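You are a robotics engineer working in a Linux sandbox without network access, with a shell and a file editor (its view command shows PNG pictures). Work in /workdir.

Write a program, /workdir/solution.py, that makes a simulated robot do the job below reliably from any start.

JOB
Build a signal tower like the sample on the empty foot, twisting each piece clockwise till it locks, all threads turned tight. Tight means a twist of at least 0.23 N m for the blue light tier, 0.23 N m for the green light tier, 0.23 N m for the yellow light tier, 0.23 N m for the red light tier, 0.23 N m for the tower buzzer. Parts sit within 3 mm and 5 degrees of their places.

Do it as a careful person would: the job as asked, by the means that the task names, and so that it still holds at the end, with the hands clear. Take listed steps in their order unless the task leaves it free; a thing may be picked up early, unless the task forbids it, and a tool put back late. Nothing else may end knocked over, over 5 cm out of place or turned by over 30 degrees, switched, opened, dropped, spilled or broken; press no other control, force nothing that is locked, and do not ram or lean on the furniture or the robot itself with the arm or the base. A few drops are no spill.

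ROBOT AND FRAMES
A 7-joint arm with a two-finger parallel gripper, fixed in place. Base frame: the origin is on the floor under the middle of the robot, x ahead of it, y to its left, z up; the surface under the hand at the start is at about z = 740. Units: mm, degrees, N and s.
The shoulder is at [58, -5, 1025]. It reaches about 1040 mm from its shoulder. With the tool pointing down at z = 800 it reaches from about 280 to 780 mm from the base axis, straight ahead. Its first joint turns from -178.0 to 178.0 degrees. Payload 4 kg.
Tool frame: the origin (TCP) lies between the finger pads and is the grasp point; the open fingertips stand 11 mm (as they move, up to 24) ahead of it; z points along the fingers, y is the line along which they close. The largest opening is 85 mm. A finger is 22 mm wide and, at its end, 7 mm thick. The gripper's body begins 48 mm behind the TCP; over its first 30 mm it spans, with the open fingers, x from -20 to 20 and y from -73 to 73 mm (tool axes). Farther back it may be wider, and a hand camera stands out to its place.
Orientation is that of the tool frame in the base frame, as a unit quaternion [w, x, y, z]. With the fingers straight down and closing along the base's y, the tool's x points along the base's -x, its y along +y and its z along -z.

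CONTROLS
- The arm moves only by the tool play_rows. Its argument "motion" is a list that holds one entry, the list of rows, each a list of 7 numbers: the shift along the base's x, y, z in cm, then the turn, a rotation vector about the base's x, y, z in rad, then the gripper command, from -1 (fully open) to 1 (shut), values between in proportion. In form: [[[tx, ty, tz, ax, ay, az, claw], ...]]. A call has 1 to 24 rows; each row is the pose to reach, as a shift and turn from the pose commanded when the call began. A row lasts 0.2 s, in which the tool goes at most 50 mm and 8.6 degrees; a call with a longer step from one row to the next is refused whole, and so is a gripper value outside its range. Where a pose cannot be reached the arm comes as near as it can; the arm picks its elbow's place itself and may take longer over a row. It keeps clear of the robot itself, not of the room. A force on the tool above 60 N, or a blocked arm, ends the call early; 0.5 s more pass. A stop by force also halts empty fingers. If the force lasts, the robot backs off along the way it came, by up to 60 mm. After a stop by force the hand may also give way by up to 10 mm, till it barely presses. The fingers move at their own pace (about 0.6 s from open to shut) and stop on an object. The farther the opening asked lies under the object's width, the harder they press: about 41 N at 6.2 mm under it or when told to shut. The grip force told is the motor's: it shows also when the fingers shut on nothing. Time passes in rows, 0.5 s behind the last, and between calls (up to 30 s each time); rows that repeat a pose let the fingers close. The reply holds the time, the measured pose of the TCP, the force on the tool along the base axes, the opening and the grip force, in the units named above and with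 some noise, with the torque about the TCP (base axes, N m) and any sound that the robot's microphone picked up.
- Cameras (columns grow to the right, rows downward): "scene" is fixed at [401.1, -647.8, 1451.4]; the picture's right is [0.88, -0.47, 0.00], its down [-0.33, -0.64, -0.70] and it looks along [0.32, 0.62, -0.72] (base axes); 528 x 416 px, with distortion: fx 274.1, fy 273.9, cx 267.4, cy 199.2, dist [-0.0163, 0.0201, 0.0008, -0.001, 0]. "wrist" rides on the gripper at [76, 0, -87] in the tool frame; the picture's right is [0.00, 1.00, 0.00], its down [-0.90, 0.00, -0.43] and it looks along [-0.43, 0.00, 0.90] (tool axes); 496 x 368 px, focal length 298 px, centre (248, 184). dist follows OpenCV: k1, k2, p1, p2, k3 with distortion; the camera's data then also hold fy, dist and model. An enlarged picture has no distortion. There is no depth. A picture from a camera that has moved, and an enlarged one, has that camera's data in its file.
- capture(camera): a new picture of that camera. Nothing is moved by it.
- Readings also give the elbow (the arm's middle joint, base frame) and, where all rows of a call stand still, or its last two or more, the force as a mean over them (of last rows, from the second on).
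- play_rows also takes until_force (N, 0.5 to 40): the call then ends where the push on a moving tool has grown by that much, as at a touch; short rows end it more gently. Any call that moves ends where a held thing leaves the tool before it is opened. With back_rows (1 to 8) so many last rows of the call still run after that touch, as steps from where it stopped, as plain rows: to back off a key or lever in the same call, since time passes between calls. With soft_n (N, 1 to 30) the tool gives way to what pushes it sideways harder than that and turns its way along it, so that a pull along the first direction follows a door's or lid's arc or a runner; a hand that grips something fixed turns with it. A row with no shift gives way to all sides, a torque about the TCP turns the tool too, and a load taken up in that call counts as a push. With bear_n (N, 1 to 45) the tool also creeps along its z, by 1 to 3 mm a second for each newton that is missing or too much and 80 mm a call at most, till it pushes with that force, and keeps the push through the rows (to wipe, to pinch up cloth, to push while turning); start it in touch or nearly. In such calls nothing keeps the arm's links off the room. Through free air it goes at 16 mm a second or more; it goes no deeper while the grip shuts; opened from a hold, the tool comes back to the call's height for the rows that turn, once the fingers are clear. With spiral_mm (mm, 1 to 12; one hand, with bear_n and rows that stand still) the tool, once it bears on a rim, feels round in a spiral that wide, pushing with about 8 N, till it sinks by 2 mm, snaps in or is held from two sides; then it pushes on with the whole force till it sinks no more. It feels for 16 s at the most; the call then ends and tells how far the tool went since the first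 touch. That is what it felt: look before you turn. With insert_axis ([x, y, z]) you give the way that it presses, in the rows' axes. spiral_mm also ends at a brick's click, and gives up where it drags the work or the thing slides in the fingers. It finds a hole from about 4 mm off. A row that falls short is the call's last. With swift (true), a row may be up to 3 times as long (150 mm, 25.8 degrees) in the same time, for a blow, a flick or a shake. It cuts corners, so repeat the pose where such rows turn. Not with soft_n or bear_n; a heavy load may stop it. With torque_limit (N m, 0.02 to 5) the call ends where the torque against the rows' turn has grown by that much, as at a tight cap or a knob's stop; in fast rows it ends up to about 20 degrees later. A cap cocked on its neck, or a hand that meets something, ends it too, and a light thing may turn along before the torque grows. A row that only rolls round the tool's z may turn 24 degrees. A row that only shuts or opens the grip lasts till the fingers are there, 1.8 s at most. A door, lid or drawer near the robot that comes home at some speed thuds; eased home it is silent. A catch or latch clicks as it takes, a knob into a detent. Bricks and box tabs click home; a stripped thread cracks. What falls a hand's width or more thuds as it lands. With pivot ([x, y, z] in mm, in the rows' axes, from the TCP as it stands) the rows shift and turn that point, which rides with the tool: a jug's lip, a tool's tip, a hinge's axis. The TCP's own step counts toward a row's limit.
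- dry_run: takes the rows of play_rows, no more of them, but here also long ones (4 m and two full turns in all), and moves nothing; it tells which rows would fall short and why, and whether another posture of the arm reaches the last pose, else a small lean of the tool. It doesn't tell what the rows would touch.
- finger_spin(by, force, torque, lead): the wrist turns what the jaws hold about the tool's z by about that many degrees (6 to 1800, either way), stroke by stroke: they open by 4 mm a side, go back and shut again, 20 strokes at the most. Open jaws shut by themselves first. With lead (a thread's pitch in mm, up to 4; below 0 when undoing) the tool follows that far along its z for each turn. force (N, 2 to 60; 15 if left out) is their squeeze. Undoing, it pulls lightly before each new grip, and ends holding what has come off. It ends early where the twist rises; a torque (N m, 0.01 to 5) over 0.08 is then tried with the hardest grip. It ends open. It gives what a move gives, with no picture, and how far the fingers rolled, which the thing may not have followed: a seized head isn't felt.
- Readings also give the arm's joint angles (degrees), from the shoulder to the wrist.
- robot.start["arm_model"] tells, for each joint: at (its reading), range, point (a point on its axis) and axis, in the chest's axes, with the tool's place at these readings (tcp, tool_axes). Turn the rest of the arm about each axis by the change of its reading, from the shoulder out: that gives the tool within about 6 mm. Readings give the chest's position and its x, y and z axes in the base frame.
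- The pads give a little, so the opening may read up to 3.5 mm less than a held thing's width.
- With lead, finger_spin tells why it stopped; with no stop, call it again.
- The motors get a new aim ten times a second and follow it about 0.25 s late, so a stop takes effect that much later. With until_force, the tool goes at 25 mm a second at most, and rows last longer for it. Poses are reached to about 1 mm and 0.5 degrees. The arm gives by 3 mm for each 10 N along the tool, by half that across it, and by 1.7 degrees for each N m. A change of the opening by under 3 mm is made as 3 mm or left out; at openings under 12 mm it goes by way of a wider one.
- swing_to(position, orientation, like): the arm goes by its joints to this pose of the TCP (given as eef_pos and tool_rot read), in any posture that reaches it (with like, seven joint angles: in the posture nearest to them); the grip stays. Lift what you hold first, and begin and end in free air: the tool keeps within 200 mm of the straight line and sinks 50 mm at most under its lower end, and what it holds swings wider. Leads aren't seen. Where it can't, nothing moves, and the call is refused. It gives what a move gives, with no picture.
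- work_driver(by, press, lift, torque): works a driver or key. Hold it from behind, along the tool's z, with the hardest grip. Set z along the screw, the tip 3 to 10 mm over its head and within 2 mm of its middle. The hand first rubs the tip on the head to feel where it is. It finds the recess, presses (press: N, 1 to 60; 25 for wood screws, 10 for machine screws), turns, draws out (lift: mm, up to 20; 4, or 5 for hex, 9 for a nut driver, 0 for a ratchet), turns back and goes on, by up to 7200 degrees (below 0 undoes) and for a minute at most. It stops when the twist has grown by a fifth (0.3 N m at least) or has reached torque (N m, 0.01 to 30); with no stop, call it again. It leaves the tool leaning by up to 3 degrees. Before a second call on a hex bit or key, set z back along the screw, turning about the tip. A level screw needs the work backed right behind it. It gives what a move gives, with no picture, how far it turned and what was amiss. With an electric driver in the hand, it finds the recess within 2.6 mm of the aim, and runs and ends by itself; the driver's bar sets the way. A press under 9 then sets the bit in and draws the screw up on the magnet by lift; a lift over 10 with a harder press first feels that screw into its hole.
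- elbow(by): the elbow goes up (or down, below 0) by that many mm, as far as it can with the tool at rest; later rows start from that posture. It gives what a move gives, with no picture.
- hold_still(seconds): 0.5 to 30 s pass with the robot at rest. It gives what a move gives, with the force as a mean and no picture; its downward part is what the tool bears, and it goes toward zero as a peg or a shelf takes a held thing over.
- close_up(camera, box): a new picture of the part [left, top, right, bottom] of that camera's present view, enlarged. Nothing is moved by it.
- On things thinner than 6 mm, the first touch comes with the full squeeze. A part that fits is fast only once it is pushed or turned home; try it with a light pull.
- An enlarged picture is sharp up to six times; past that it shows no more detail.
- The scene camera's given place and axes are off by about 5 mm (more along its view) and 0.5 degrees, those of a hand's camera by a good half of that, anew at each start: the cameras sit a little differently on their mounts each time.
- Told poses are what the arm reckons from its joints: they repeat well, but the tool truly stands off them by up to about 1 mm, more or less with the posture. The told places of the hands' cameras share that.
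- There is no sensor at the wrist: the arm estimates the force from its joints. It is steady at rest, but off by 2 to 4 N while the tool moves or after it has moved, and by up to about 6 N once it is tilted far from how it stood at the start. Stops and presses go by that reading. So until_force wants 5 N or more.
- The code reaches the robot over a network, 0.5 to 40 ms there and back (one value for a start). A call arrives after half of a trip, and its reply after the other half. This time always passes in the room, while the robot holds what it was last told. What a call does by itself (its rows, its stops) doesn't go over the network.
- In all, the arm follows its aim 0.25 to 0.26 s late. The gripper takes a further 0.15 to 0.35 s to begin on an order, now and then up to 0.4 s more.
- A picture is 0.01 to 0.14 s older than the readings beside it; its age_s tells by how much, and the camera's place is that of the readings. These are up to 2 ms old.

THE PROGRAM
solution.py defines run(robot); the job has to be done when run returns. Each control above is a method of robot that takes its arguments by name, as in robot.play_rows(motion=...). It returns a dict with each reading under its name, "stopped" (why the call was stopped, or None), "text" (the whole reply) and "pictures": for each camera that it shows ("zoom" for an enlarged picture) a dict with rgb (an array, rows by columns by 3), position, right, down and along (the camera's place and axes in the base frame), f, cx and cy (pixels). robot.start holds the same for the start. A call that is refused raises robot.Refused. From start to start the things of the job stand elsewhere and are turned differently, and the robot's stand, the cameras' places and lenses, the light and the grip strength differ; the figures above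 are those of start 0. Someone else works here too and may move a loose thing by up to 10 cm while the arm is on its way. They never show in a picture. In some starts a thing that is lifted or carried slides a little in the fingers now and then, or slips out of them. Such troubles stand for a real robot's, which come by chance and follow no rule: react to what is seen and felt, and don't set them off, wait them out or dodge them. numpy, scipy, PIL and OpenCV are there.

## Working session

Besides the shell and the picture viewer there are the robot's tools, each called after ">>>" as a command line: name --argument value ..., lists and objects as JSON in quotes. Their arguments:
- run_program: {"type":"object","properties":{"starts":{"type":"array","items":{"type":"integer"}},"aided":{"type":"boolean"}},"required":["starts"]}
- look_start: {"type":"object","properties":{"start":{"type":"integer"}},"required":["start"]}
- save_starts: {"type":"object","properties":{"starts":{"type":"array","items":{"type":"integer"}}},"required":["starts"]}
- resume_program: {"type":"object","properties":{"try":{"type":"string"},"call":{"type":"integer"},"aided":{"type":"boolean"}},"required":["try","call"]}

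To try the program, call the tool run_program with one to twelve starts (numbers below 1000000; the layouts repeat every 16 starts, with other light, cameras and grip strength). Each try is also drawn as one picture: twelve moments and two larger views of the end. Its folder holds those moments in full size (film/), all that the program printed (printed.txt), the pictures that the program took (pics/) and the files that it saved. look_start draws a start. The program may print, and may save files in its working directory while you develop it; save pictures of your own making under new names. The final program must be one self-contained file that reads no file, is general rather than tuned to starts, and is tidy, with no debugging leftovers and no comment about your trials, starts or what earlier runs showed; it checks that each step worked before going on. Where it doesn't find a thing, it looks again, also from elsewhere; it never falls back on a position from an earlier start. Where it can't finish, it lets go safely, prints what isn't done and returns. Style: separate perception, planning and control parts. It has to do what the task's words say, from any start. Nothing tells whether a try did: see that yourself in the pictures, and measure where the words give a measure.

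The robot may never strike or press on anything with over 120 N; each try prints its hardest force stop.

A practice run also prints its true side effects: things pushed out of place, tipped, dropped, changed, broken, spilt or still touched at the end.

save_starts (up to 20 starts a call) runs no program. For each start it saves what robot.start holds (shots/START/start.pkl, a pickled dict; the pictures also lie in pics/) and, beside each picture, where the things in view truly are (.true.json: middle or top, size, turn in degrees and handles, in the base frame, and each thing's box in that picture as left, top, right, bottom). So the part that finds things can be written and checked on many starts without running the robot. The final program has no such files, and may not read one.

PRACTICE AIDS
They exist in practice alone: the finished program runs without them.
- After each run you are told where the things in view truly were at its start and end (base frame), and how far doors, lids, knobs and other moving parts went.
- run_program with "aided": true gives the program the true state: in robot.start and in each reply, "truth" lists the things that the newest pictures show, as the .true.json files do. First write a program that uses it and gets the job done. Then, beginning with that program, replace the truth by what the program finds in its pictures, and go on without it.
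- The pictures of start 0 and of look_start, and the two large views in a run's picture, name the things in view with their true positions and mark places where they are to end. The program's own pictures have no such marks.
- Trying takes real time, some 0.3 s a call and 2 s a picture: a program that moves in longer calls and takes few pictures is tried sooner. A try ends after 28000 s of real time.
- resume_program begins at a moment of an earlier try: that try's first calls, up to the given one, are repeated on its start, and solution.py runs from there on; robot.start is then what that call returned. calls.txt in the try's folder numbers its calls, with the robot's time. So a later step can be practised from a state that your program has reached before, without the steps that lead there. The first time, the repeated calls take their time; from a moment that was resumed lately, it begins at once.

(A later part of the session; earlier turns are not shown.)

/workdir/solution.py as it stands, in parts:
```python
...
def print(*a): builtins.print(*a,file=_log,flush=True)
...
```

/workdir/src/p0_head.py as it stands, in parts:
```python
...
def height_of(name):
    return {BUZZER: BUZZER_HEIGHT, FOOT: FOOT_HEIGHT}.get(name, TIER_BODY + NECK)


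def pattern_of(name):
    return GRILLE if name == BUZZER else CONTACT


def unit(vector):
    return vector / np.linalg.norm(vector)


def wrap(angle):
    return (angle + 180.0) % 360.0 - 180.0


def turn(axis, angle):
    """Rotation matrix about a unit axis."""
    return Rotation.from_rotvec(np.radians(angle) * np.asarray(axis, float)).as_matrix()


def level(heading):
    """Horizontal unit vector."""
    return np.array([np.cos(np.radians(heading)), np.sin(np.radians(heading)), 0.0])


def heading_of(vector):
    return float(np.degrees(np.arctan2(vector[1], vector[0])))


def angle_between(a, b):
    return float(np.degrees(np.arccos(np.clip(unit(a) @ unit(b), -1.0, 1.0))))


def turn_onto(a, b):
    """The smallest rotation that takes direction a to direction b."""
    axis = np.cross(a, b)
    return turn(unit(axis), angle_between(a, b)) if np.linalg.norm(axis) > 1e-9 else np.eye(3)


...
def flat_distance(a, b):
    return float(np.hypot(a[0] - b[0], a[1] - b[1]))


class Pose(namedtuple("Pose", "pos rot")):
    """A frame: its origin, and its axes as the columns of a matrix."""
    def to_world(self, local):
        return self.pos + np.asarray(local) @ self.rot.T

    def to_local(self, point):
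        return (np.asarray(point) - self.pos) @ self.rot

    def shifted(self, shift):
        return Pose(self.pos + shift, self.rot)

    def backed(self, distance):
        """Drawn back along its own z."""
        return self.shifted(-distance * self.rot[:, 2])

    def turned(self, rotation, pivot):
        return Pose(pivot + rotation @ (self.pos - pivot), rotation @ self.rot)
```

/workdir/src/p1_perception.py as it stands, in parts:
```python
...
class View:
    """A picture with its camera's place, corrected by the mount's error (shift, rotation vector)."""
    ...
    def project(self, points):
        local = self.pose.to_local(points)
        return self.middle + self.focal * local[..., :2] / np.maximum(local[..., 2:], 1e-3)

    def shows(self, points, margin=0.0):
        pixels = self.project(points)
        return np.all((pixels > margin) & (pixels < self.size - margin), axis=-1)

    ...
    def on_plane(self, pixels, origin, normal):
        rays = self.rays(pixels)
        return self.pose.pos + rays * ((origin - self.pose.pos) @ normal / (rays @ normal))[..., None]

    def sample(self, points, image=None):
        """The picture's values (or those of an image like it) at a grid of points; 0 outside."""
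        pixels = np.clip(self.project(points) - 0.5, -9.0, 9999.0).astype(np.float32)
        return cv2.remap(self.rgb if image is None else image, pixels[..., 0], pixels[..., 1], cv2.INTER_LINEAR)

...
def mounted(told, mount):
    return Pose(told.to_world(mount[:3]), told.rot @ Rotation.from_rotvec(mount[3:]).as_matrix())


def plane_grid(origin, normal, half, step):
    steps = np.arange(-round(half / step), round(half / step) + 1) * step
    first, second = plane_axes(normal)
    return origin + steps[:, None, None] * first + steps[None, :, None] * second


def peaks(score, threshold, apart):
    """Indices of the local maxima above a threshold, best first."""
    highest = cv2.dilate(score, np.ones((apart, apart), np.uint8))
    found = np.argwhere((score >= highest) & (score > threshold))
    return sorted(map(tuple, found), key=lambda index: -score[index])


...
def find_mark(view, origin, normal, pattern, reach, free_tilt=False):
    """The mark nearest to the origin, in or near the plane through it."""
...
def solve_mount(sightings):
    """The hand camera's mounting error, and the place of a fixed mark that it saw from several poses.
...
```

```bash
cd /workdir; cat > src/p2_perception.py <<'EOF'
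# ---- Colours and outlines -------------------------------------------------------------

HUES = {"blue": (226, 26, 0.5), "green": (130, 40, 0.5), "yellow": (42, 14, 0.68), "red": (0, 16, 0.6)}


def colour_masks(rgb):
    """One layer for each of COLOURS, by its hue, the tolerance of that, and its least saturation."""
    hue, saturation, value = cv2.split(cv2.cvtColor(cv2.GaussianBlur(rgb, (0, 0), 0.7), cv2.COLOR_RGB2HSV))
    layers = [(np.abs(wrap(hue - middle)) < tolerance) & (saturation > least) & (value > 15.0)
              for middle, tolerance, least in map(HUES.get, COLOURS)]
    return np.dstack(layers).astype(np.float32)


def table_brightness(view):
    return np.percentile(view.rgb.mean(axis=2), 70)


def piece_mask(view):
    """Pixels that are dark or strongly coloured, as the pieces are and the table is not."""
    dark = cv2.GaussianBlur(view.rgb.mean(axis=2), (0, 0), 0.7) < 0.6 * table_brightness(view)
    return (dark | colour_masks(view.rgb).any(axis=2)).astype(np.uint8)


def find_lumps(view, table_z, reach=520.0, step=2.0):
    """Places on the table where a whole wrist picture shows something of a piece's size."""
    mask = piece_mask(view)
    _, labels = cv2.connectedComponents(cv2.erode(mask, np.ones((3, 3), np.uint8)))
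    fingers = np.isin(labels, labels[-2, labels[-2] > 0]).astype(np.uint8)
    mask[cv2.dilate(fingers, np.ones((5, 5), np.uint8)) > 0] = 0
    grid = plane_grid(view.on_plane(view.middle, UP * (table_z + RADIUS), UP), UP, reach, step)
    flat = (view.sample(grid, mask.astype(np.float32)) > 0.5).astype(np.uint8)
    flat = cv2.morphologyEx(flat, cv2.MORPH_CLOSE, cv2.getStructuringElement(cv2.MORPH_ELLIPSE, (7, 7)))
    depth = cv2.GaussianBlur(cv2.distanceTransform(flat, cv2.DIST_L2, 5) * step, (0, 0), 1.5)
    return [grid[index] for index in peaks(depth, 14.0, int(50 / step)) if depth[index] < 42.0]


def side_points(view, base, heights, radius=RADIUS):
    """Points on the side of an upright piece that face the camera, as one row."""
    outward = np.array([level(heading) for heading in range(0, 360, 5)])
    points = base + radius * outward + np.asarray(heights, float)[:, None, None] * UP
    toward = view.pose.pos - points
    facing = np.sum(toward * outward, axis=-1) > 0.1 * np.linalg.norm(toward, axis=-1)
    return points[facing & view.shows(points, 1.0)][None]


def name_by_side(view, top):
    """What carries a contact mark: a colour, "other" for any other tier, the foot, or None if unclear."""
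    side = side_points(view, top.centre, np.linspace(-34.0, -18.0, 5))
    if side.shape[1] < 40:
        return None
    shares = view.sample(side, colour_masks(view.rgb))[0].mean(axis=0)
    if shares.max() > 0.5:
        return COLOURS[shares.argmax()]
    face = np.median(view.sample(plane_grid(top.centre, UP, 12.0, 2.0)))
    if np.median(view.sample(side)) > 1.15 * face:
        return "other"
    flange = side_points(view, top.centre, [-38.0], radius=31.0)
    return FOOT if flange.size and np.percentile(view.sample(flange).mean(axis=2), 70) < 1.15 * face else None


def find_tower(view, near, reach, table_z, step=4.0):
    """A full stack of coloured tiers on a foot: its place and its colours from the bottom up."""
    masks = colour_masks(view.rgb)
    grid = plane_grid(np.array([near[0], near[1], table_z + FOOT_HEIGHT - NECK]), UP, reach, step)
    toward = (view.pose.pos - grid) * [1.0, 1.0, 0.0]
    toward *= RADIUS / (np.linalg.norm(toward, axis=-1, keepdims=True) + 1e-6)
    faces = [grid + toward @ turn(UP, angle) for angle in (-40, 0, 40)]
    shares = [np.mean([view.sample(face + UP * (TIER_BODY * (tier + 0.5) + rise), masks)
                       for face in faces for rise in (-11, 0, 11)], axis=0) for tier in range(len(COLOURS))]
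    best, found = 0.45, None
    for order in itertools.permutations(range(len(COLOURS))):
        score = np.min([share[..., colour] for share, colour in zip(shares, order)], axis=0)
        score = cv2.GaussianBlur(score, (0, 0), 3.0 / step)
        if score.max() > best:
            best = score.max()
            found = grid[np.unravel_index(score.argmax(), score.shape)], [COLOURS[colour] for colour in order]
    return found


class Eyes:
    """Takes pictures, and turns them into marks and named things."""

    def __init__(self, robot, tool):
        self.robot = robot
        self.mount = np.zeros(6)
        self.lens = View(robot.start["pictures"]["wrist"])
        self.on_tool = Pose(tool.to_local(self.lens.told.pos), tool.rot.T @ self.lens.told.rot)

    def scene(self):
        height, width = np.shape(self.robot.start["pictures"]["scene"]["rgb"])[:2]
        return View(self.robot.close_up(camera="scene", box=[0, 0, width, height])["pictures"]["zoom"])

    def wide(self):
        return View(self.robot.capture(camera="wrist")["pictures"]["wrist"], self.mount)

    def close(self, tool, point, half):
        """An enlarged wrist picture of what lies within `half` of a point; None if that is out of view."""
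        lens = self.lens
        lens.pose = mounted(Pose(tool.to_world(self.on_tool.pos), tool.rot @ self.on_tool.rot), self.mount)
        if not lens.shows(point, 8.0):
            return None
        extent = np.minimum(lens.size / lens.size[1] * half * lens.focal / lens.pose.to_local(point)[2], lens.size / 2)
        middle = np.clip(lens.project(point), extent, lens.size - extent)
        box = np.clip(np.r_[middle - extent, middle + extent], 0.0, np.tile(lens.size, 2))
        return View(self.robot.close_up(camera="wrist", box=box.tolist())["pictures"]["zoom"], self.mount)

    def mark(self, tool, name, expected, reach=12.0, free_tilt=False):
        """The named piece's mark near the expected one, or None."""
        view = self.close(tool, expected.centre, 22.0 + reach)
        return view and find_mark(view, *expected, pattern_of(name), reach, free_tilt)

    def identify(self, tool, lump, table_z):
        """The name and the top's middle of the upright thing at a lump; None for what isn't known."""
        view = self.close(tool, lump, 55.0)
        for name in (COLOURS[0], BUZZER) if view else ():
            top = np.array([lump[0], lump[1], table_z + height_of(name)])
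            mark = find_mark(view, top, UP, pattern_of(name), 26.0)
            if mark is not None and abs(mark.centre[2] - top[2]) < 20.0:
                name = BUZZER if name == BUZZER else name_by_side(view, mark)
                return name, view.on_plane(view.project(mark.centre), UP * (table_z + height_of(name)), UP)
        return None, None


EOF
cat > src/p3_planning.py <<'EOF'
# ======================================================================================
# Planning
# ======================================================================================

GRIP_HEIGHT = 29.0      # of the TCP over a piece's underside: the fingertips stay above that
STANDOFF = 70.0         # from where a grip is approached, along the fingers
STEEPEST_PLACING = 25.0  # with more tilt the hand camera can't tell how a held piece leans
TWIST_ROOM = 115.0      # of turn that the arm must have left when it sets a piece on

Post = namedtuple("Post", "place radius top")   # an upright cylinder to keep clear of


def tool_pose(point, heading, tilt):
    """The fingers close level; the camera is on the heading's side, and they lean toward it by tilt."""
    rot = turn(UP, heading) @ turn([0, 1, 0], -tilt) @ np.diag([1.0, -1.0, -1.0])
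    return Pose(np.asarray(point, float), rot)


def tool_heading(pose):
    return heading_of(pose.rot[:, 1]) + 90.0


def box_points(*spans, spacing=12.0):
    axes = [np.linspace(low, high, int(np.ceil((high - low) / spacing)) + 1) for low, high in spans]
    points = np.stack(np.meshgrid(*axes), axis=-1).reshape(-1, 3)
    return points[np.any((points == points.min(axis=0)) | (points == points.max(axis=0)), axis=1)]


def tube_points(radius, start, end, spacing=15.0):
    rim = np.array([radius * level(heading) for heading in range(0, 360, 20)])
    heights = np.linspace(start, end, int(np.ceil(abs(end - start) / spacing)) + 1)
    return (rim + heights[:, None, None] * UP).reshape(-1, 3)


HAND = np.concatenate([
    box_points((-12, 12), (26, 50), (-20, 20)), box_points((-12, 12), (-50, -26), (-20, 20)),   # fingers
    box_points((-20, 20), (30, 73), (-88, -22)), box_points((-20, 20), (-73, -30), (-88, -22)),  # knuckles
    box_points((-20, 20), (-30, 30), (-88, -48)),                                               # palm
    box_points((-54, -30), (-16, 16), (-120, -83)),                                             # connector
    box_points((38, 100), (-16, 16), (-125, -82)), box_points((35, 82), (-48, 48), (-170, -136)),  # cameras
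    tube_points(40, -95, -250), tube_points(48, -250, -350),                                    # wrist
])


def outline(name, held):
    """Points on a held piece, in the tool's frame."""
    return held.centre + tube_points(RADIUS, -height_of(name), 0.0) @ turn_onto(UP, held.normal).T


def clearance(poses, body, posts):
    """The least distance between the body's points and the posts; below 0 where they overlap."""
    points = np.concatenate([pose.to_world(body) for pose in poses])
    least = 100.0
    for place, radius, top in posts:
        near = points[points[:, 2] < top + least]
        out, above = np.hypot(near[:, 0] - place[0], near[:, 1] - place[1]) - radius, near[:, 2] - top
        gaps = np.where((out > 0) & (above > 0), np.hypot(out, above), np.maximum(out, above))
        least = gaps.min(initial=least)
    return least


def fixture_posts(place, table_z, top):
    """A foot's plate, its flange with the cable gland, and what stands on it."""
    return [Post(place, 84.0, table_z + 8.0), Post(place, 58.0, table_z + 32.0), Post(place, RADIUS + 2.0, top)]


class Planner:
    """Chooses poses and routes that the arm reaches with its elbow up and its camera facing away."""

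    def __init__(self, start):
        model = start["arm_model"]
        chest = Pose(np.array(start["chest position"], float), np.array(start["chest axes"], float).T)
        joints = chest.to_world(np.array(model["point"], float))
        self.shoulder = np.array([joints[0, 0], joints[0, 1], joints[1, 2]])
        self.span = np.linalg.norm(joints[3] - joints[1]) + np.linalg.norm(joints[5] - joints[3])
        self.hand_length = np.linalg.norm(chest.to_world(np.array(model["tcp"], float)) - joints[5])

    def bearing(self, point):
        return heading_of(point - self.shoulder)

    def at(self, bearing, distance, z):
        return np.r_[(self.shoulder + distance * level(bearing))[:2], z]

    def roll(self, pose):
        """How far the camera is turned from facing straight away from the robot."""
        return wrap(tool_heading(pose) - self.bearing(pose.backed(self.hand_length).pos))

    def reaches(self, pose, spare=12.0):
        stretch = np.linalg.norm(pose.backed(self.hand_length).pos - self.shoulder)
        return 0.38 * self.span < stretch < self.span - spare and abs(self.roll(pose)) < 150.0

    def drawn_in(self, pose):
        """The pose, moved toward the robot as far as reaching it needs."""
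        inward = -level(self.bearing(pose.pos))
        nearer = (pose.shifted(shift * inward) for shift in range(0, 400, 10))
        return next((option for option in nearer if self.reaches(option, 20.0)), pose)

    def line(self, start, goal, step, angle_step):
        """Poses along a straight line, turning the way round that the wrist allows."""
        yaw = wrap(tool_heading(goal) - tool_heading(start))
        yaw += 360.0 * round((self.roll(goal) - self.roll(start) - yaw) / 360.0)
        rest = Rotation.from_matrix(turn(UP, -yaw) @ goal.rot @ start.rot.T).as_rotvec()
        angle = abs(yaw) + np.degrees(np.linalg.norm(rest))
        count = max(1, int(np.ceil(max(np.linalg.norm(goal.pos - start.pos) / step, angle / angle_step))))
        return [Pose(start.pos + part * (goal.pos - start.pos),
                     turn(UP, part * yaw) @ Rotation.from_rotvec(part * rest).as_matrix() @ start.rot)
                for part in np.arange(1, count + 1) / count]

    def path(self, waypoints, step, angle_step):
        return [pose for start, goal in zip(waypoints, waypoints[1:])
                for pose in self.line(start, goal, step, angle_step)]

    def route(self, start, goal, posts, table_z, load=None):
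        """Waypoints from start to goal that keep clear of the posts; a load is carried low."""
        def raised(pose, z):
            return self.drawn_in(pose.shifted(UP * (z - pose.pos[2]))) if z > pose.pos[2] else pose

        options = [[start, goal]] if load is None else []
        halfway = self.line(start, goal, 20.0, 10.0)
        halfway = halfway[len(halfway) // 2]
        for z in table_z + np.array([48.0, 95.0, 140.0, 190.0, 240.0, 290.0]):
            first, last = raised(start, z), raised(goal, z)
            detour = Pose(self.at(self.bearing(halfway.pos), 400.0, max(z, goal.pos[2])), halfway.rot)
            options += [[start, first, last, goal], [start, first, detour, last, goal]]
            if load is not None and z < goal.pos[2] and z < table_z + 100.0:
                for side, distance in itertools.product(range(-120, 121, 40), (90.0, 135.0)):
                    gate = goal.shifted(distance * level(heading_of(start.pos - goal.pos) + side))
                    options.append([start, first, Pose(np.r_[gate.pos[:2], z], gate.rot), gate, goal])

        body = HAND if load is None else np.concatenate([HAND, load])
        wanted = min(15.0, clearance([start], body, posts), clearance([goal], body, posts)) - 1.0

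        def effort(waypoints):
            places = np.array([pose.pos for pose in waypoints])
            lengths = np.linalg.norm(np.diff(places, axis=0), axis=1)
            heights = (places[1:, 2] + places[:-1, 2]) / 2 - table_z
            return lengths @ (np.ones_like(heights) if load is None else heights)

        best, best_gap = None, min(wanted, 3.0)
        for waypoints in sorted(options, key=effort):
            poses = self.path(waypoints, 15.0, 8.0)
            if all(self.reaches(pose, 5.0) for pose in poses):
                gap = clearance(poses, body, posts)
                if gap >= wanted:
                    return waypoints
                if gap > best_gap:
                    best, best_gap = waypoints, gap
        return best

    def grip(self, point, posts):
        """The grip at a point that is clearest of the posts with the least tilt, or None."""
        best, best_cost = None, np.inf
        for tilt, roll in itertools.product(range(0, 49, 6), range(-135, 136, 15)):
            cost = 0.3 * tilt + 0.02 * abs(roll) + 8.0 * (tilt > STEEPEST_PLACING)
            pose = tool_pose(point, self.bearing(point) + roll, tilt)
            poses = [pose, pose.backed(STANDOFF / 2), pose.backed(STANDOFF), pose.shifted(40.0 * UP)]
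            if cost < best_cost and all(map(self.reaches, poses)):
                cost += 2.0 * max(0.0, 18.0 - clearance(poses, HAND, posts))
                if cost < best_cost:
                    best, best_cost = pose, cost
        return best

    def holding(self, held, top, heading):
        """The tool's pose that has a held piece upright, with the middle of its top at a point."""
        rot = turn_onto(held.normal, -UP)
        rot = tool_pose(top, 0.0, 0.0).rot @ rot
        rot = turn(UP, heading - tool_heading(Pose(top, rot))) @ rot
        return Pose(top - rot @ held.centre, rot)

    def placing_heading(self, held, top, posts):
        """The heading to set a held piece on with, so that the whole twist is in reach and clear."""
        for roll in (55, 35, 75, 15, 95, -5, 115):
            pose = self.holding(held, top, self.bearing(top) + roll)
            poses = [pose.turned(turn(UP, -angle), top) for angle in np.linspace(0.0, TWIST_ROOM, 7)]
            poses += [pose.shifted(25.0 * UP), poses[-1].backed(30.0)]
            if all(self.reaches(option, 8.0) for option in poses) and clearance(poses, HAND, posts) > 10.0:
                return self.bearing(top) + roll
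        return None

    def lookout(self, point, roll=0.0, distance=STANDOFF):
        """A pose with the fingers pointing at a point, as upright as can be reached."""
        poses = [tool_pose(point, self.bearing(point) + roll, tilt).backed(distance) for tilt in range(0, 46, 3)]
        return next((pose for pose in poses if self.reaches(pose, 20.0)), self.drawn_in(poses[-1]))

    def overviews(self, bearing, table_z):
        """High poses that show the far and the near part of the table at a bearing."""
        return (tool_pose(self.at(bearing, 540.0, table_z + 390.0), bearing, 45.0),
                tool_pose(self.at(bearing, 440.0, table_z + 360.0), bearing, 20.0))


EOF
cat > src/p4_control.py <<'EOF'
# ======================================================================================
# Control
# ======================================================================================

WIDEST = 85.0
OPEN = 74.0             # round a piece
TOUCH_FORCE = 8.0       # N
LOCKED_TORQUE = 0.55    # N m: more than a thread gives before its end stop, less than the pads hold


class Mishap(Exception):
    """A step didn't work out."""


class Arm:
    """Moves the tool through poses. `pose` is where it is measured, `aim` where it is told to be."""

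    def __init__(self, robot, planner):
        self.robot, self.planner = robot, planner
        self.claw = -1.0
        self._read(robot.start)
        self.aim = self.pose

    def _read(self, reply):
        w, x, y, z = reply["tool_rot"]
        self.pose = Pose(np.array(reply["eef_pos"], float), Rotation.from_quat([x, y, z, w]).as_matrix())
        self.opening = reply["opening"]
        self.torque = reply["moment"][2]
        return reply["stopped"]

    def _play(self, poses, **options):
        """Plays the poses; returns why that ended early, or None."""
        for first in range(0, len(poses), 24):
            chunk = poses[first:first + 24]
            rows = [np.r_[(pose.pos - self.aim.pos) / 10.0, Rotation.from_matrix(pose.rot @ self.aim.rot.T).as_rotvec(),
                          self.claw].tolist() for pose in chunk]
            stopped = self._read(self.robot.play_rows(motion=[rows], **options))
            self.aim = self.pose if stopped else chunk[-1]
            if stopped:
                return stopped
        return None

    def holds(self):
        return self.claw > 0.0 and abs(self.opening - 2 * RADIUS) < 4.0

    def follow(self, waypoints):
        """Through free air; slower with a piece in the hand."""
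        self.aim = self.pose
        step = 20.0 if self.holds() else 40.0
        stopped = self._play(self.planner.path([self.pose, *waypoints], step, 7.0) + [waypoints[-1]])
        if stopped or np.linalg.norm(self.pose.pos - waypoints[-1].pos) > 6.0:
            raise Mishap(stopped or "the arm fell short")

    def feel(self, goal):
        """Goes slowly toward a pose; tells whether it touched something on the way."""
        self.aim = start = self.pose
        stopped = self._play(self.planner.line(start, goal, 4.0, 2.0), until_force=TOUCH_FORCE)
        if stopped:
            way = unit(goal.pos - start.pos)
            self.aim = start.shifted(way * ((self.pose.pos - start.pos) @ way))
        return bool(stopped)

    def fingers(self, opening):
        self.claw = 1.0 - 2.0 * opening / WIDEST
        self._play([self.aim] * 4)

    def swing(self, goal):
        """By the joints, into the posture with the elbow up and the wrist mid-range."""
        x, y, z, w = Rotation.from_matrix(goal.rot).as_quat().tolist()
        like = [self.planner.bearing(goal.pos), 10.0, 0.0, 100.0, 0.0, 30.0, 0.0]
        stopped = self._read(self.robot.swing_to(position=goal.pos.tolist(), orientation=[w, x, y, z], like=like))
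        self.aim = self.pose
        if stopped:
            raise Mishap(stopped)

    def twist(self, pivot, free_turn):
        """Turns the held piece clockwise, bearing lightly on it, until the torque at rest shows a stop.

        The first free_turn degrees go in one sweep, the rest in small steps. It never turns back,
        which would loosen the thread. Returns the angle turned, and whether the stop was met.
        """
        start, idle = self.pose, self.torque

        def pose_at(angle):
            sink = 1.5 + THREAD_DROP * min(angle / THREAD_TURN, 1.0)
            return start.turned(turn(UP, -angle), pivot).shifted(-sink * UP)

        angle = free_turn
        stopped = self._play([pose_at(0.0)] * 2 + [pose_at(part) for part in np.arange(0.0, angle, 5.0)])
        while not stopped and angle <= TWIST_ROOM:
            stopped = self._play([pose_at(angle)] * 2)
            if not stopped and self.torque - idle > LOCKED_TORQUE:
                return angle, True
            angle += 1.5
        return angle, False


EOF
cat > src/p5_job.py <<'EOF'
# ======================================================================================
# The job
# ======================================================================================

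def note(*words):
    pass


class Job:
    """Keeps the map of the table and works through the sample's pieces."""

    def __init__(self, robot):
        self.robot = robot
        self.planner = Planner(robot.start)
        self.arm = Arm(robot, self.planner)
        self.eyes = Eyes(robot, self.arm.pose)
        self.table_z = TABLE_Z
        self.tops = {}          # name: the middle of its top, for the foot and the loose pieces
        self.strays = []        # places of things without a name
        self.sample = None      # the sample's place
        self.order = []         # the pieces that it is made of, from the bottom up
        self.built = []
        self.neck = None        # the middle of the top of the tower so far
        self.held = None        # the mark of the piece in the hand, in the tool's frame

    # ---- Getting about ----

    def posts(self, but=None):
        posts = [Post(top, RADIUS, top[2]) for name, top in self.tops.items() if name not in (but, FOOT)]
        posts += [Post(place, 32.0, self.table_z + 2 * RADIUS) for place in self.strays]
        if FOOT in self.tops:
            top = self.tops[FOOT] if self.neck is None else self.neck
            posts += fixture_posts(top, self.table_z, top[2])
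        if self.sample is not None:
            top = self.table_z + FOOT_HEIGHT + len(COLOURS) * TIER_BODY + BUZZER_HEIGHT
            posts += fixture_posts(self.sample, self.table_z, top) + [Post(self.sample, 35.0, top)]
        return posts

    def travel(self, goal, carrying=None):
        load = carrying and outline(carrying, self.held)
        waypoints = self.planner.route(self.arm.pose, goal, self.posts(carrying), self.table_z, load)
        if waypoints is None:
            raise Mishap("no clear way")
        self.arm.follow(waypoints[1:])

    # ---- Looking ----

    def map_view(self):
        """Enters what the wrist camera shows into the map."""
        view = self.eyes.wide()
        if self.sample is None:
            found = find_tower(view, self.arm.pose.pos, 600.0, self.table_z)
            if found:
                self.sample, self.order = found[0], found[1] + [BUZZER]
        fixed = [place for place in (self.sample, self.neck) if place is not None]
        columns = [view.on_plane(view.project(np.r_[place[:2], z]), UP * (self.table_z + RADIUS), UP)
                   for place in fixed for z in np.arange(self.table_z, self.table_z + 230.0, 15.0)
                   if place is self.sample or z < place[2]]
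        for lump in find_lumps(view, self.table_z):
            if any(flat_distance(lump, place) < 16.0 for place in [*self.tops.values(), *columns]):
                continue
            name, top = self.eyes.identify(self.arm.pose, lump, self.table_z)
            note("lump", lump, name, top)
            if top is None or name in self.built or (name == FOOT and FOOT in self.tops):
                continue
            self.strays = [place for place in self.strays if flat_distance(place, top) > RADIUS]
            if name is not None:
                self.tops[name] = top
            elif all(flat_distance(top, other) > RADIUS for other in self.tops.values()):
                self.strays.append(top)

    def scan(self, bearing, done, sides):
        """Looks over the table at and beside a bearing until done() holds."""
        for side, row in sides:
            if abs(bearing + side) < 150.0:
                self.travel(self.planner.overviews(bearing + side, self.table_z)[row])
                self.map_view()
                if done():
                    return True
        return False

    def survey(self):
        """Finds the foot, the sample and the loose pieces."""
        hint = find_tower(self.eyes.scene(), self.planner.shoulder, 1100.0, self.table_z, step=6.0)
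        bearing = self.planner.bearing(hint[0] if hint else self.arm.pose.pos)
        note("hint", hint)
        self.arm.swing(self.planner.overviews(bearing, self.table_z)[0])
        sweep = [(side, 0) for step in range(0, 181, 25) for side in sorted({-step, step})]
        if not self.scan(bearing, lambda: FOOT in self.tops, sweep):
            raise Mishap("the empty foot isn't in sight")

        def complete():
            return self.order and all(name in self.tops for name in self.order)

        around = [(20, 0), (-20, 0), (-20, 1), (20, 1), (45, 1), (45, 0), (0, 0), (-45, 0), (-45, 1)]
        if not complete() and not self.scan(self.planner.bearing(self.tops[FOOT]), complete, around) and not self.order:
            raise Mishap("the sample can't be read")

    def calibrate(self):
        """Sees the foot from several sides, which gives its place and the camera's place on the hand."""
        sightings = []
        top = self.tops[FOOT]
        for roll, distance in ((0.0, 220.0), (-90.0, STANDOFF), (0.0, STANDOFF), (90.0, STANDOFF)):
            self.travel(self.planner.lookout(top, roll, distance))
            view = self.eyes.close(self.arm.pose, top, 38.0)
            mark = view and find_mark(view, top, UP, CONTACT, 16.0)
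            if mark:
                sightings.append((view.told, view.pose.to_local(mark.centre)))
        if len(sightings) < 3:
            raise Mishap("the foot can't be measured")
        self.eyes.mount, self.neck = solve_mount(sightings)
        self.tops[FOOT] = self.neck
        self.table_z = self.neck[2] - FOOT_HEIGHT
        for name, top in self.tops.items():
            top[2] = self.table_z + height_of(name)
        note("mount", self.eyes.mount[:3], np.degrees(self.eyes.mount[3:]), self.neck)

    def search(self, name):
        """Looks for a piece that isn't where it was: round that place first, then all over."""
        last = self.tops.pop(name, self.tops[FOOT])
        self.travel(self.planner.lookout(last, 0.0, 240.0))
        self.map_view()
        around = [(0, 0), (22, 0), (22, 1), (-22, 1), (-22, 0), (-48, 0), (-48, 1), (0, 1), (48, 1), (48, 0)]
        if name not in self.tops and not self.scan(self.planner.bearing(last), lambda: name in self.tops, around):
            raise Mishap("it isn't in sight")

    def look_at_held(self, name):
        """Measures how the piece sits in the hand; returns its mark in the base frame."""
        tool = self.arm.pose
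        expected = Mark(tool.to_world(self.held.centre), tool.rot @ self.held.normal)
        mark = self.arm.holds() and self.eyes.mark(tool, name, expected, reach=16.0, free_tilt=True)
        if not mark:
            raise Mishap("it isn't seen in the hand")
        self.held = Mark(tool.to_local(mark.centre), mark.normal @ tool.rot)
        note("held", name, mark.centre, np.degrees(mark.normal[:2]), "local", self.held.centre)
        return mark

    # ---- Handling ----

    def pick(self, name):
        """Closes the fingers on a piece where it stands."""
        for _ in range(6):
            if name not in self.tops:
                self.search(name)
            top = self.tops[name]
            grip = self.planner.grip(top + UP * (GRIP_HEIGHT - height_of(name)), self.posts(name))
            if grip is None:
                raise Mishap("it is out of reach")
            note("grip", name, grip.pos, round(self.planner.roll(grip)), round(angle_between(grip.rot[:, 2], -UP)),
                 clearance([grip], HAND, self.posts(name)))
            self.travel(grip.backed(STANDOFF))
            mark = self.eyes.mark(self.arm.pose, name, Mark(top, UP))
            if mark is None or np.linalg.norm(mark.centre - top) > 10.0:
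                note("not there", mark)
                self.search(name)
                continue
            grip = grip.shifted(mark.centre - top)
            self.tops[name] = mark.centre
            self.arm.follow([grip.backed(45.0)])
            touched = self.arm.feel(grip)
            seen = self.eyes.mark(self.arm.pose, name, mark)
            if touched or seen is None or np.linalg.norm(seen.centre - mark.centre) > 3.0:
                note("approach failed", touched, seen)
                self.arm.follow([self.arm.pose.backed(STANDOFF)])
                continue
            self.arm.fingers(0.0)
            self.held = Mark(self.arm.pose.to_local(seen.centre), UP @ self.arm.pose.rot)
            self.look_at_held(name)
            return
        raise Mishap("it can't be gripped")

    def set_on(self, name):
        """Carries the held piece to the tower and lowers it until the thread takes."""
        top = self.neck + UP * (height_of(name) - NECK + THREAD_DROP)
        heading = self.planner.placing_heading(self.held, top, self.posts(name))
        if heading is None:
            raise Mishap("the twist is out of reach")
        self.travel(self.planner.holding(self.held, top + 22.0 * UP, heading), carrying=name)
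        for offset in ((0, 0), (0, 0), (2, 0), (-2, 0), (0, 2), (0, -2)):
            above = top + np.r_[offset, 9.0]
            mark = self.look_at_held(name)
            for _ in range(3):
                self.arm.follow([self.planner.holding(self.held, above, heading)])
                mark = self.look_at_held(name)
                if flat_distance(mark.centre, above) < 0.6 and angle_between(mark.normal, UP) < 1.0:
                    break
            self.arm.feel(self.arm.pose.shifted(-14.0 * UP))
            mark = self.look_at_held(name)
            if self.sits_at(mark, top):
                return mark
            note("not on", mark.centre - top)
            self.arm.follow([self.arm.pose.shifted(10.0 * UP)])
        raise Mishap("it doesn't go onto the neck")

    @staticmethod
    def sits_at(mark, top, within=1.5):
        return (flat_distance(mark.centre, top) < 2.5 and abs(mark.centre[2] - top[2]) < within
                and angle_between(mark.normal, UP) < 2.5)

    def fit(self, name):
        self.pick(name)
        mark = self.set_on(name)
        angle, locked = self.arm.twist(mark.centre, THREAD_TURN - 9.0)
        note("twist", angle, locked, self.arm.torque)
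        self.look_at_held(name)
        self.arm.fingers(OPEN)
        self.held = None
        self.arm.follow([self.arm.pose.backed(45.0)])
        top = self.neck + UP * (height_of(name) - NECK)
        self.tops.pop(name)
        self.built.append(name)
        self.neck = top
        self.travel(self.planner.lookout(top, 20.0, 50.0))
        mark = self.eyes.mark(self.arm.pose, name, Mark(top, UP), free_tilt=True)
        note("placed", name, mark.centre - top, np.degrees(mark.normal[:2]))
        self.neck = mark.centre

    def build(self):
        self.arm.fingers(OPEN)
        self.survey()
        note(self.tops, self.strays, self.sample, self.order)
        self.calibrate()
        for name in self.order:
            self.fit(name)
        self.travel(self.planner.overviews(self.planner.bearing(self.neck), self.table_z)[1])


def run(robot):
    Job(robot).build()
EOF
cat > src/dev_tail.py <<'EOF'


np.set_printoptions(precision=1, suppress=True, linewidth=200)
_log = open("log.txt", "w")
def note(*words):
    print(*words, file=_log, flush=True)

class _Spy:
    def __init__(s, r): s._r = r; s.n = 0
    def __getattr__(s, k):
        v = getattr(s._r, k)
        if k in ("start", "Refused"): return v
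        def call(**kw):
            o = v(**kw); s.n += 1
            extra = [x for x in o["text"].split("\n") if any(w in x.lower() for w in ("sound", "thud", "click", "crack", "short", "left", "heard"))]
            if (o.get("stopped") and "as much as was asked" not in o["stopped"]) or extra:
                note("   !!", s.n, k, o.get("eef_pos"), o.get("opening"), o.get("stopped"), extra)
            if "joint angles" in o: s.last = o
            if o.get("truth"):
                note("      truth", s.n, [(t["name"].split()[0][:3] if "tier" in t["name"] else "buz", *map(int, t["centre"]), int(t["yaw"]), t["tilt"]) for t in o["truth"]])
            return o
        return call
_run = run
def run(robot):
    import traceback
    spy = _Spy(robot)
    try:
        _run(spy)
    except Exception:
        note(traceback.format_exc()); print(traceback.format_exc()[-300:])
    note("grip force", getattr(spy, "last", {}).get("gripper_force"), "calls", spy.n)
EOF
cat > mk.sh <<'EOF'
#!/bin/bash
cd /workdir; cat src/p[0-9]*.py > solution.py
if [ "$1" = dev ]; then cat src/dev_tail.py >> solution.py; fi
python3 -c "import ast;ast.parse(open('solution.py').read())"
EOF
chmod +x mk.sh; ./mk.sh dev
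cat > /tmp/a.py <<'EOF'
import sys,pickle,glob,time,json
from PIL import Image
exec(''.join(open(f).read() for f in sorted(glob.glob('src/p[0-3]*.py'))))
np.set_printoptions(precision=0,suppress=True,linewidth=200)
for i in sorted(int(p.split('/')[1]) for p in glob.glob('shots/*')):
    d=pickle.load(open(f'shots/{i}/start.pkl','rb')); t=time.time()
    r=find_tower(View(d['pictures']['scene']),[60,0],1100,740,6.)
    print(i,r and (r[0][:2],''.join(c[0] for c in r[1])),end='; ')
P=Planner(d); print(P.shoulder,P.span,P.hand_length,len(HAND),time.time()-t)
held=Mark(np.array([1,0,-15.]),unit(np.array([.3,0,-1.]))); p=P.holding(held,np.array([600,0,800.]),30); print(p.to_world(held.centre),(p.rot@held.normal)*100,tool_heading(p),tool_heading(tool_pose([0,0,0],30,20)))
for s in (0,4):
  for f in sorted(glob.glob(f'runs/008_start{s}/pics/*wrist.png'))[1:]:
    c=json.load(open(f[:-3]+'json')); c['rgb']=np.array(Image.open(f).convert('RGB'))
    print(s,[tuple(map(int,l[:2])) for l in find_lumps(View(c),740)],find_tower(View(c),c['position'],600,740))
EOF
python3 /tmp/a.py
```

```text
0 (array([ 888., -162.]), 'bgyr'); 1 None; 2 (array([882., -42.]), 'bgyr'); 3 (array([900., -60.]), 'bgyr'); 4 (array([ 888., -138.]), 'bgyr'); 5 (array([888., -48.]), 'bgyr'); 6 (array([ 924., -102.]), 'bgyr'); 7 (array([   0., -840.]), 'bgyr'); 8 (array([ 882., -150.]), 'bgyr'); 9 (array([900.,  42.]), 'bgyr'); 10 (array([ 894., -102.]), 'bgyr'); 11 (array([ 894., -258.]), 'bgyr'); 12 (array([ 888., -144.]), 'bgyr'); 13 (array([ 960., -210.]), 'bgyr'); 14 (array([  42., -894.]), 'bgyr'); 15 (array([ 900., -192.]), 'bgyr'); 16 (array([ 870., -144.]), 'bgyr'); 17 (array([ 108., -864.]), 'bgyr'); 18 (array([888., -60.]), 'bgyr'); 19 (array([894., -66.]), 'bgyr'); 20 (array([ 888., -156.]), 'bgyr');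 21 (array([882., -48.]), 'bgyr'); 22 (array([924., -96.]), 'bgyr'); 23 (array([   6., -840.]), 'bgyr'); 24 (array([ 900., -144.]), 'bgyr'); 25 (array([900.,  60.]), 'bgyr'); 26 (array([ 894., -108.]), 'bgyr'); 27 (array([ 888., -240.]), 'bgyr'); 28 (array([ 912., -162.]), 'bgyr'); 29 (array([ 936., -192.]), 'bgyr'); 30 (array([  48., -888.]), 'bgyr'); 31 (array([ 888., -216.]), 'bgyr'); 101 (array([888., -42.]), 'bgyr'); 202 (array([ 888., -102.]), 'bgyr'); 303 (array([ 876., -192.]), 'bgyr'); 404 (array([ 894., -150.]), 'bgyr'); [  60.   -0. 1025.] 735.1079991604499 309.5001615508528 1120 0.32695889472961426
[600.   0. 800.] [  0.   0. 100.] 29.999999999999993 29.999999999999993
0 [(877, -143), (645, -25), (565, -125), (779, -9), (667, -375), (879, -225), (609, 122), (629, -281), (699, 62)] None
0 [(639, -18), (557, -110), (607, 123), (777, -4), (717, 69), (957, -24), (959, 145)] None
0 [(969, -135), (879, -151), (645, -33), (881, -231), (671, -373), (773, -19)] None
0 [(1057, -797), (979, -797), (967, -145), (1061, -145), (1021, -145), (879, -145), (883, -227), (1313, -631), (673, -373), (635, -279), (959, -417), (961, -81), (953, -521), (959, -253)] (array([ 897., -146.,  784.]), ['blue', 'green', 'yellow', 'red'])
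4 [(957, -170), (975, -246), (877, -136), (645, -20), (875, -218), (611, -122), (687, -166), (789, 41), (885, 167), (651, 287)] None
4 [(881, 164), (647, 290), (957, 184), (957, 276)] None
4 [(878, -144), (646, -28), (930, -144), (884, -226), (794, 43), (614, -122), (698, -178), (634, -278), (966, -66)] None
4 [(1228, -631), (974, -167), (1054, -177), (878, -141), (882, -225), (640, -27), (1350, 178), (698, -179), (614, -123), (864, 156), (1284, 160), (768, 32), (960, -415), (960, -275), (962, -379), (956, -523), (1350, -611), (960, 158), (958, 38), (968, -631), (960, 10), (950, -601)] (array([ 896., -146.,  784.]), ['blue', 'green', 'yellow', 'red'])
```

```bash
cd /workdir && ls && wc -l src/*.py && cat src/p0_head.py src/p1_perception.py
```

```text
dev
mk.sh
pics
runs
shots
solution.py
src
start0
   31 src/dev_tail.py
  105 src/p0_head.py
  154 src/p1_perception.py
  123 src/p2_perception.py
  190 src/p3_planning.py
   97 src/p4_control.py
  229 src/p5_job.py
  929 total
"""Builds a signal tower like the sample on the empty foot.

Parts: the kit and geometry helpers, perception, planning, control, and the job that ties them
together. Lengths are in mm and angles in degrees, in the robot's base frame unless noted.
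"""
import itertools
from collections import namedtuple

import cv2
import numpy as np
from scipy.optimize import least_squares
from scipy.spatial.transform import Rotation

# ======================================================================================
# The kit, and geometry helpers
# ======================================================================================

RADIUS = 25.0           # of every piece
NECK = 6.0              # height of the threaded neck on the foot and on each tier
TIER_BODY = 38.0        # a tier without its neck
BUZZER_HEIGHT = 29.0
FOOT_HEIGHT = 50.0      # from the table to the top of the foot's neck
THREAD_TURN = 90.0      # from where the thread takes to where it locks
THREAD_DROP = 2.0       # how far a piece sinks over that turn
TABLE_Z = 740.0         # roughly; the foot gives the exact height
COLOURS = ("blue", "green", "yellow", "red")
BUZZER, FOOT = "buzzer", "foot"

# The rings on top of a piece: their radii and width, a dot in the middle, the dark field round them.
Pattern = namedtuple("Pattern", "rings width dot field")
CONTACT = Pattern(rings=(10.6,), width=2.5, dot=3.9, field=16.0)
GRILLE = Pattern(rings=(5.6, 10.6, 15.6), width=1.5, dot=0.0, field=20.0)

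UP = np.array([0.0, 0.0, 1.0])


def height_of(name):
    return {BUZZER: BUZZER_HEIGHT, FOOT: FOOT_HEIGHT}.get(name, TIER_BODY + NECK)


def pattern_of(name):
    return GRILLE if name == BUZZER else CONTACT


def unit(vector):
    return vector / np.linalg.norm(vector)


def wrap(angle):
    return (angle + 180.0) % 360.0 - 180.0


def turn(axis, angle):
    """Rotation matrix about a unit axis."""
    return Rotation.from_rotvec(np.radians(angle) * np.asarray(axis, float)).as_matrix()


def level(heading):
    """Horizontal unit vector."""
    return np.array([np.cos(np.radians(heading)), np.sin(np.radians(heading)), 0.0])


def heading_of(vector):
    return float(np.degrees(np.arctan2(vector[1], vector[0])))


def angle_between(a, b):
    return float(np.degrees(np.arccos(np.clip(unit(a) @ unit(b), -1.0, 1.0))))


def turn_onto(a, b):
    """The smallest rotation that takes direction a to direction b."""
    axis = np.cross(a, b)
    return turn(unit(axis), angle_between(a, b)) if np.linalg.norm(axis) > 1e-9 else np.eye(3)


def plane_axes(normal):
    """Two unit vectors that span the plane with this normal."""
    return turn_onto(UP, normal).T[:2]


def flat_distance(a, b):
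    return float(np.hypot(a[0] - b[0], a[1] - b[1]))


class Pose(namedtuple("Pose", "pos rot")):
    """A frame: its origin, and its axes as the columns of a matrix."""

    def to_world(self, local):
        return self.pos + np.asarray(local) @ self.rot.T

    def to_local(self, point):
        return (np.asarray(point) - self.pos) @ self.rot

    def shifted(self, shift):
        return Pose(self.pos + shift, self.rot)

    def backed(self, distance):
        """Drawn back along its own z."""
        return self.shifted(-distance * self.rot[:, 2])

    def turned(self, rotation, pivot):
        return Pose(pivot + rotation @ (self.pos - pivot), rotation @ self.rot)


# ======================================================================================
# Perception
# ======================================================================================

Mark = namedtuple("Mark", "centre normal")   # the ring pattern on top of a piece, as seen


class View:
    """A picture with its camera's place, corrected by the mount's error (shift, rotation vector)."""

    def __init__(self, picture, mount=np.zeros(6)):
        self.rgb = np.asarray(picture["rgb"], np.float32)
        self.size = np.array(self.rgb.shape[1::-1], float)
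        self.focal = float(picture["f"])
        self.middle = np.array([picture["cx"], picture["cy"]], float)
        axes = np.column_stack([picture["right"], picture["down"], picture["along"]])
        self.told = Pose(np.array(picture["position"], float), Rotation.from_matrix(axes).as_matrix())
        self.pose = mounted(self.told, mount)

    def project(self, points):
        local = self.pose.to_local(points)
        return self.middle + self.focal * local[..., :2] / np.maximum(local[..., 2:], 1e-3)

    def shows(self, points, margin=0.0):
        pixels = self.project(points)
        return np.all((pixels > margin) & (pixels < self.size - margin), axis=-1)

    def rays(self, pixels):
        flat = (np.asarray(pixels) - self.middle) / self.focal
        return np.concatenate([flat, np.ones_like(flat[..., :1])], axis=-1) @ self.pose.rot.T

    def on_plane(self, pixels, origin, normal):
        rays = self.rays(pixels)
        return self.pose.pos + rays * ((origin - self.pose.pos) @ normal / (rays @ normal))[..., None]

    def sample(self, points, image=None):
        """The picture's values (or those of an image like it) at a grid of points; 0 outside."""
        pixels = np.clip(self.project(points) - 0.5, -9.0, 9999.0).astype(np.float32)
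        return cv2.remap(self.rgb if image is None else image, pixels[..., 0], pixels[..., 1], cv2.INTER_LINEAR)

    def pixel_size(self, point):
        return np.linalg.norm(point - self.pose.pos) / self.focal


def mounted(told, mount):
    return Pose(told.to_world(mount[:3]), told.rot @ Rotation.from_rotvec(mount[3:]).as_matrix())


def plane_grid(origin, normal, half, step):
    steps = np.arange(-round(half / step), round(half / step) + 1) * step
    first, second = plane_axes(normal)
    return origin + steps[:, None, None] * first + steps[None, :, None] * second


def peaks(score, threshold, apart):
    """Indices of the local maxima above a threshold, best first."""
    highest = cv2.dilate(score, np.ones((apart, apart), np.uint8))
    found = np.argwhere((score >= highest) & (score > threshold))
    return sorted(map(tuple, found), key=lambda index: -score[index])


# ---- The ring patterns ----------------------------------------------------------------

def match_pattern(view, origin, normal, pattern, reach, step=0.5, threshold=0.45):
    """Points of a plane, within reach of its origin, where the picture looks like the pattern."""
    radii = np.linalg.norm(plane_grid(np.zeros(3), UP, pattern.field, step), axis=-1)
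    ideal = (radii < pattern.dot).astype(np.float32)
    for ring in pattern.rings:
        ideal[np.abs(radii - ring) < pattern.width / 2] = 1.0
    ideal = cv2.GaussianBlur(ideal, (0, 0), max(0.6, 0.6 * view.pixel_size(origin)) / step)
    inside = (radii < pattern.field).astype(np.float32)
    count = inside.sum()
    ideal = inside * (ideal - (ideal * inside).sum() / count)
    ideal /= np.linalg.norm(ideal)

    grid = plane_grid(origin, normal, reach + pattern.field, step)
    flat = np.log(view.sample(grid, np.ascontiguousarray(view.rgb[..., 0])) + 10.0)
    flat = cv2.GaussianBlur(flat, (0, 0), 0.4 / step) - 4.0
    spread = cv2.filter2D(flat * flat, -1, inside) - cv2.filter2D(flat, -1, inside) ** 2 / count
    score = cv2.filter2D(flat, -1, ideal) / np.sqrt(np.maximum(spread, 0.0) + 4e-4 * count)
    score[np.linalg.norm(grid - origin, axis=-1) > reach] = 0.0
    return [grid[index] for index in peaks(score, threshold, int(30 / step))]


def trace_rings(view, mark, pattern):
    """Pixels along the middle of each ring near a supposed mark, and each one's ring radius."""
    angles = np.linspace(0.0, 2 * np.pi, 72, endpoint=False)
    spokes = np.column_stack([np.cos(angles), np.sin(angles)]) @ plane_axes(mark.normal)
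    across = np.linspace(-1.0, 1.0, 33) * (pattern.width + 1.0)
    red = cv2.GaussianBlur(view.rgb[..., 0], (0, 0), 1.0)
    pixels, radii = [], []
    for ring in pattern.rings:
        points = mark.centre + spokes[:, None] * (ring + across)[:, None]
        profile = view.sample(points, red)
        floor, top = np.percentile(profile, 15, axis=1)[:, None], profile.max(axis=1)[:, None]
        weight = np.clip((profile - floor) / (top - floor + 1e-6), 0.3, 0.7) - 0.3
        ridge = (top[:, 0] > 1.15 * floor[:, 0] + 2.0) & (weight[:, [0, -1]].max(axis=1) < 0.1)
        ridge &= view.shows(points, 1.0).all(axis=1)
        offset = weight[ridge] @ across / weight[ridge].sum(axis=1)
        pixels.append(view.project(mark.centre + spokes[ridge] * (ring + offset)[:, None]))
        radii.append(np.full(ridge.sum(), ring))
    return np.concatenate(pixels), np.concatenate(radii)


def fit_mark(view, mark, pattern, free_tilt=False):
    """Refines a supposed mark from the shape and size of its rings; None if they aren't there."""
    needed = 0.6 * 72 * len(pattern.rings)
    for _ in range(4):
        pixels, radii = trace_rings(view, mark, pattern)
        if len(radii) < 0.4 * needed:
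            return None
        axes = plane_axes(mark.normal)

        def moved(change):
            return Mark(mark.centre + change[:3], unit(mark.normal + change[3:] @ axes[:len(change) - 3]))

        def misfit(change):
            centre, normal = moved(change)
            return np.linalg.norm(view.on_plane(pixels, centre, normal) - centre, axis=1) - radii

        fit = least_squares(misfit, np.zeros(5 if free_tilt else 3), loss="soft_l1", f_scale=0.1, max_nfev=40)
        mark = moved(fit.x)
    return mark if np.sum(np.abs(fit.fun) < 0.3) >= needed else None


def find_mark(view, origin, normal, pattern, reach, free_tilt=False):
    """The mark nearest to the origin, in or near the plane through it."""
    spots = match_pattern(view, origin, normal, pattern, reach, threshold=0.3)[:4]
    for spot in sorted(spots, key=lambda spot: np.linalg.norm(spot - origin)):
        mark = fit_mark(view, Mark(spot, normal), pattern, free_tilt)
        if mark is not None:
            return mark
    return None


def solve_mount(sightings):
    """The hand camera's mounting error, and the place of a fixed mark that it saw from several poses.

    Each sighting is the camera's told pose and the mark's place in the camera's own frame.
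    """
    def misfit(unknown):
        errors = [unknown[:3] / 3.0, unknown[3:6] / np.radians(0.4)]
        for told, seen in sightings:
            error = mounted(told, unknown[:6]).to_local(unknown[6:]) - seen
            distance = np.linalg.norm(seen)
            along = error @ seen / distance
            errors += [(error - along * seen / distance) / (0.1 + 0.001 * distance), [along / (0.006 * distance)]]
        return np.concatenate(errors)

    told, seen = sightings[-1]
    unknown = least_squares(misfit, np.r_[np.zeros(6), told.to_world(seen)], loss="soft_l1", x_scale="jac").x
    return unknown[:6], unknown[6:]
```

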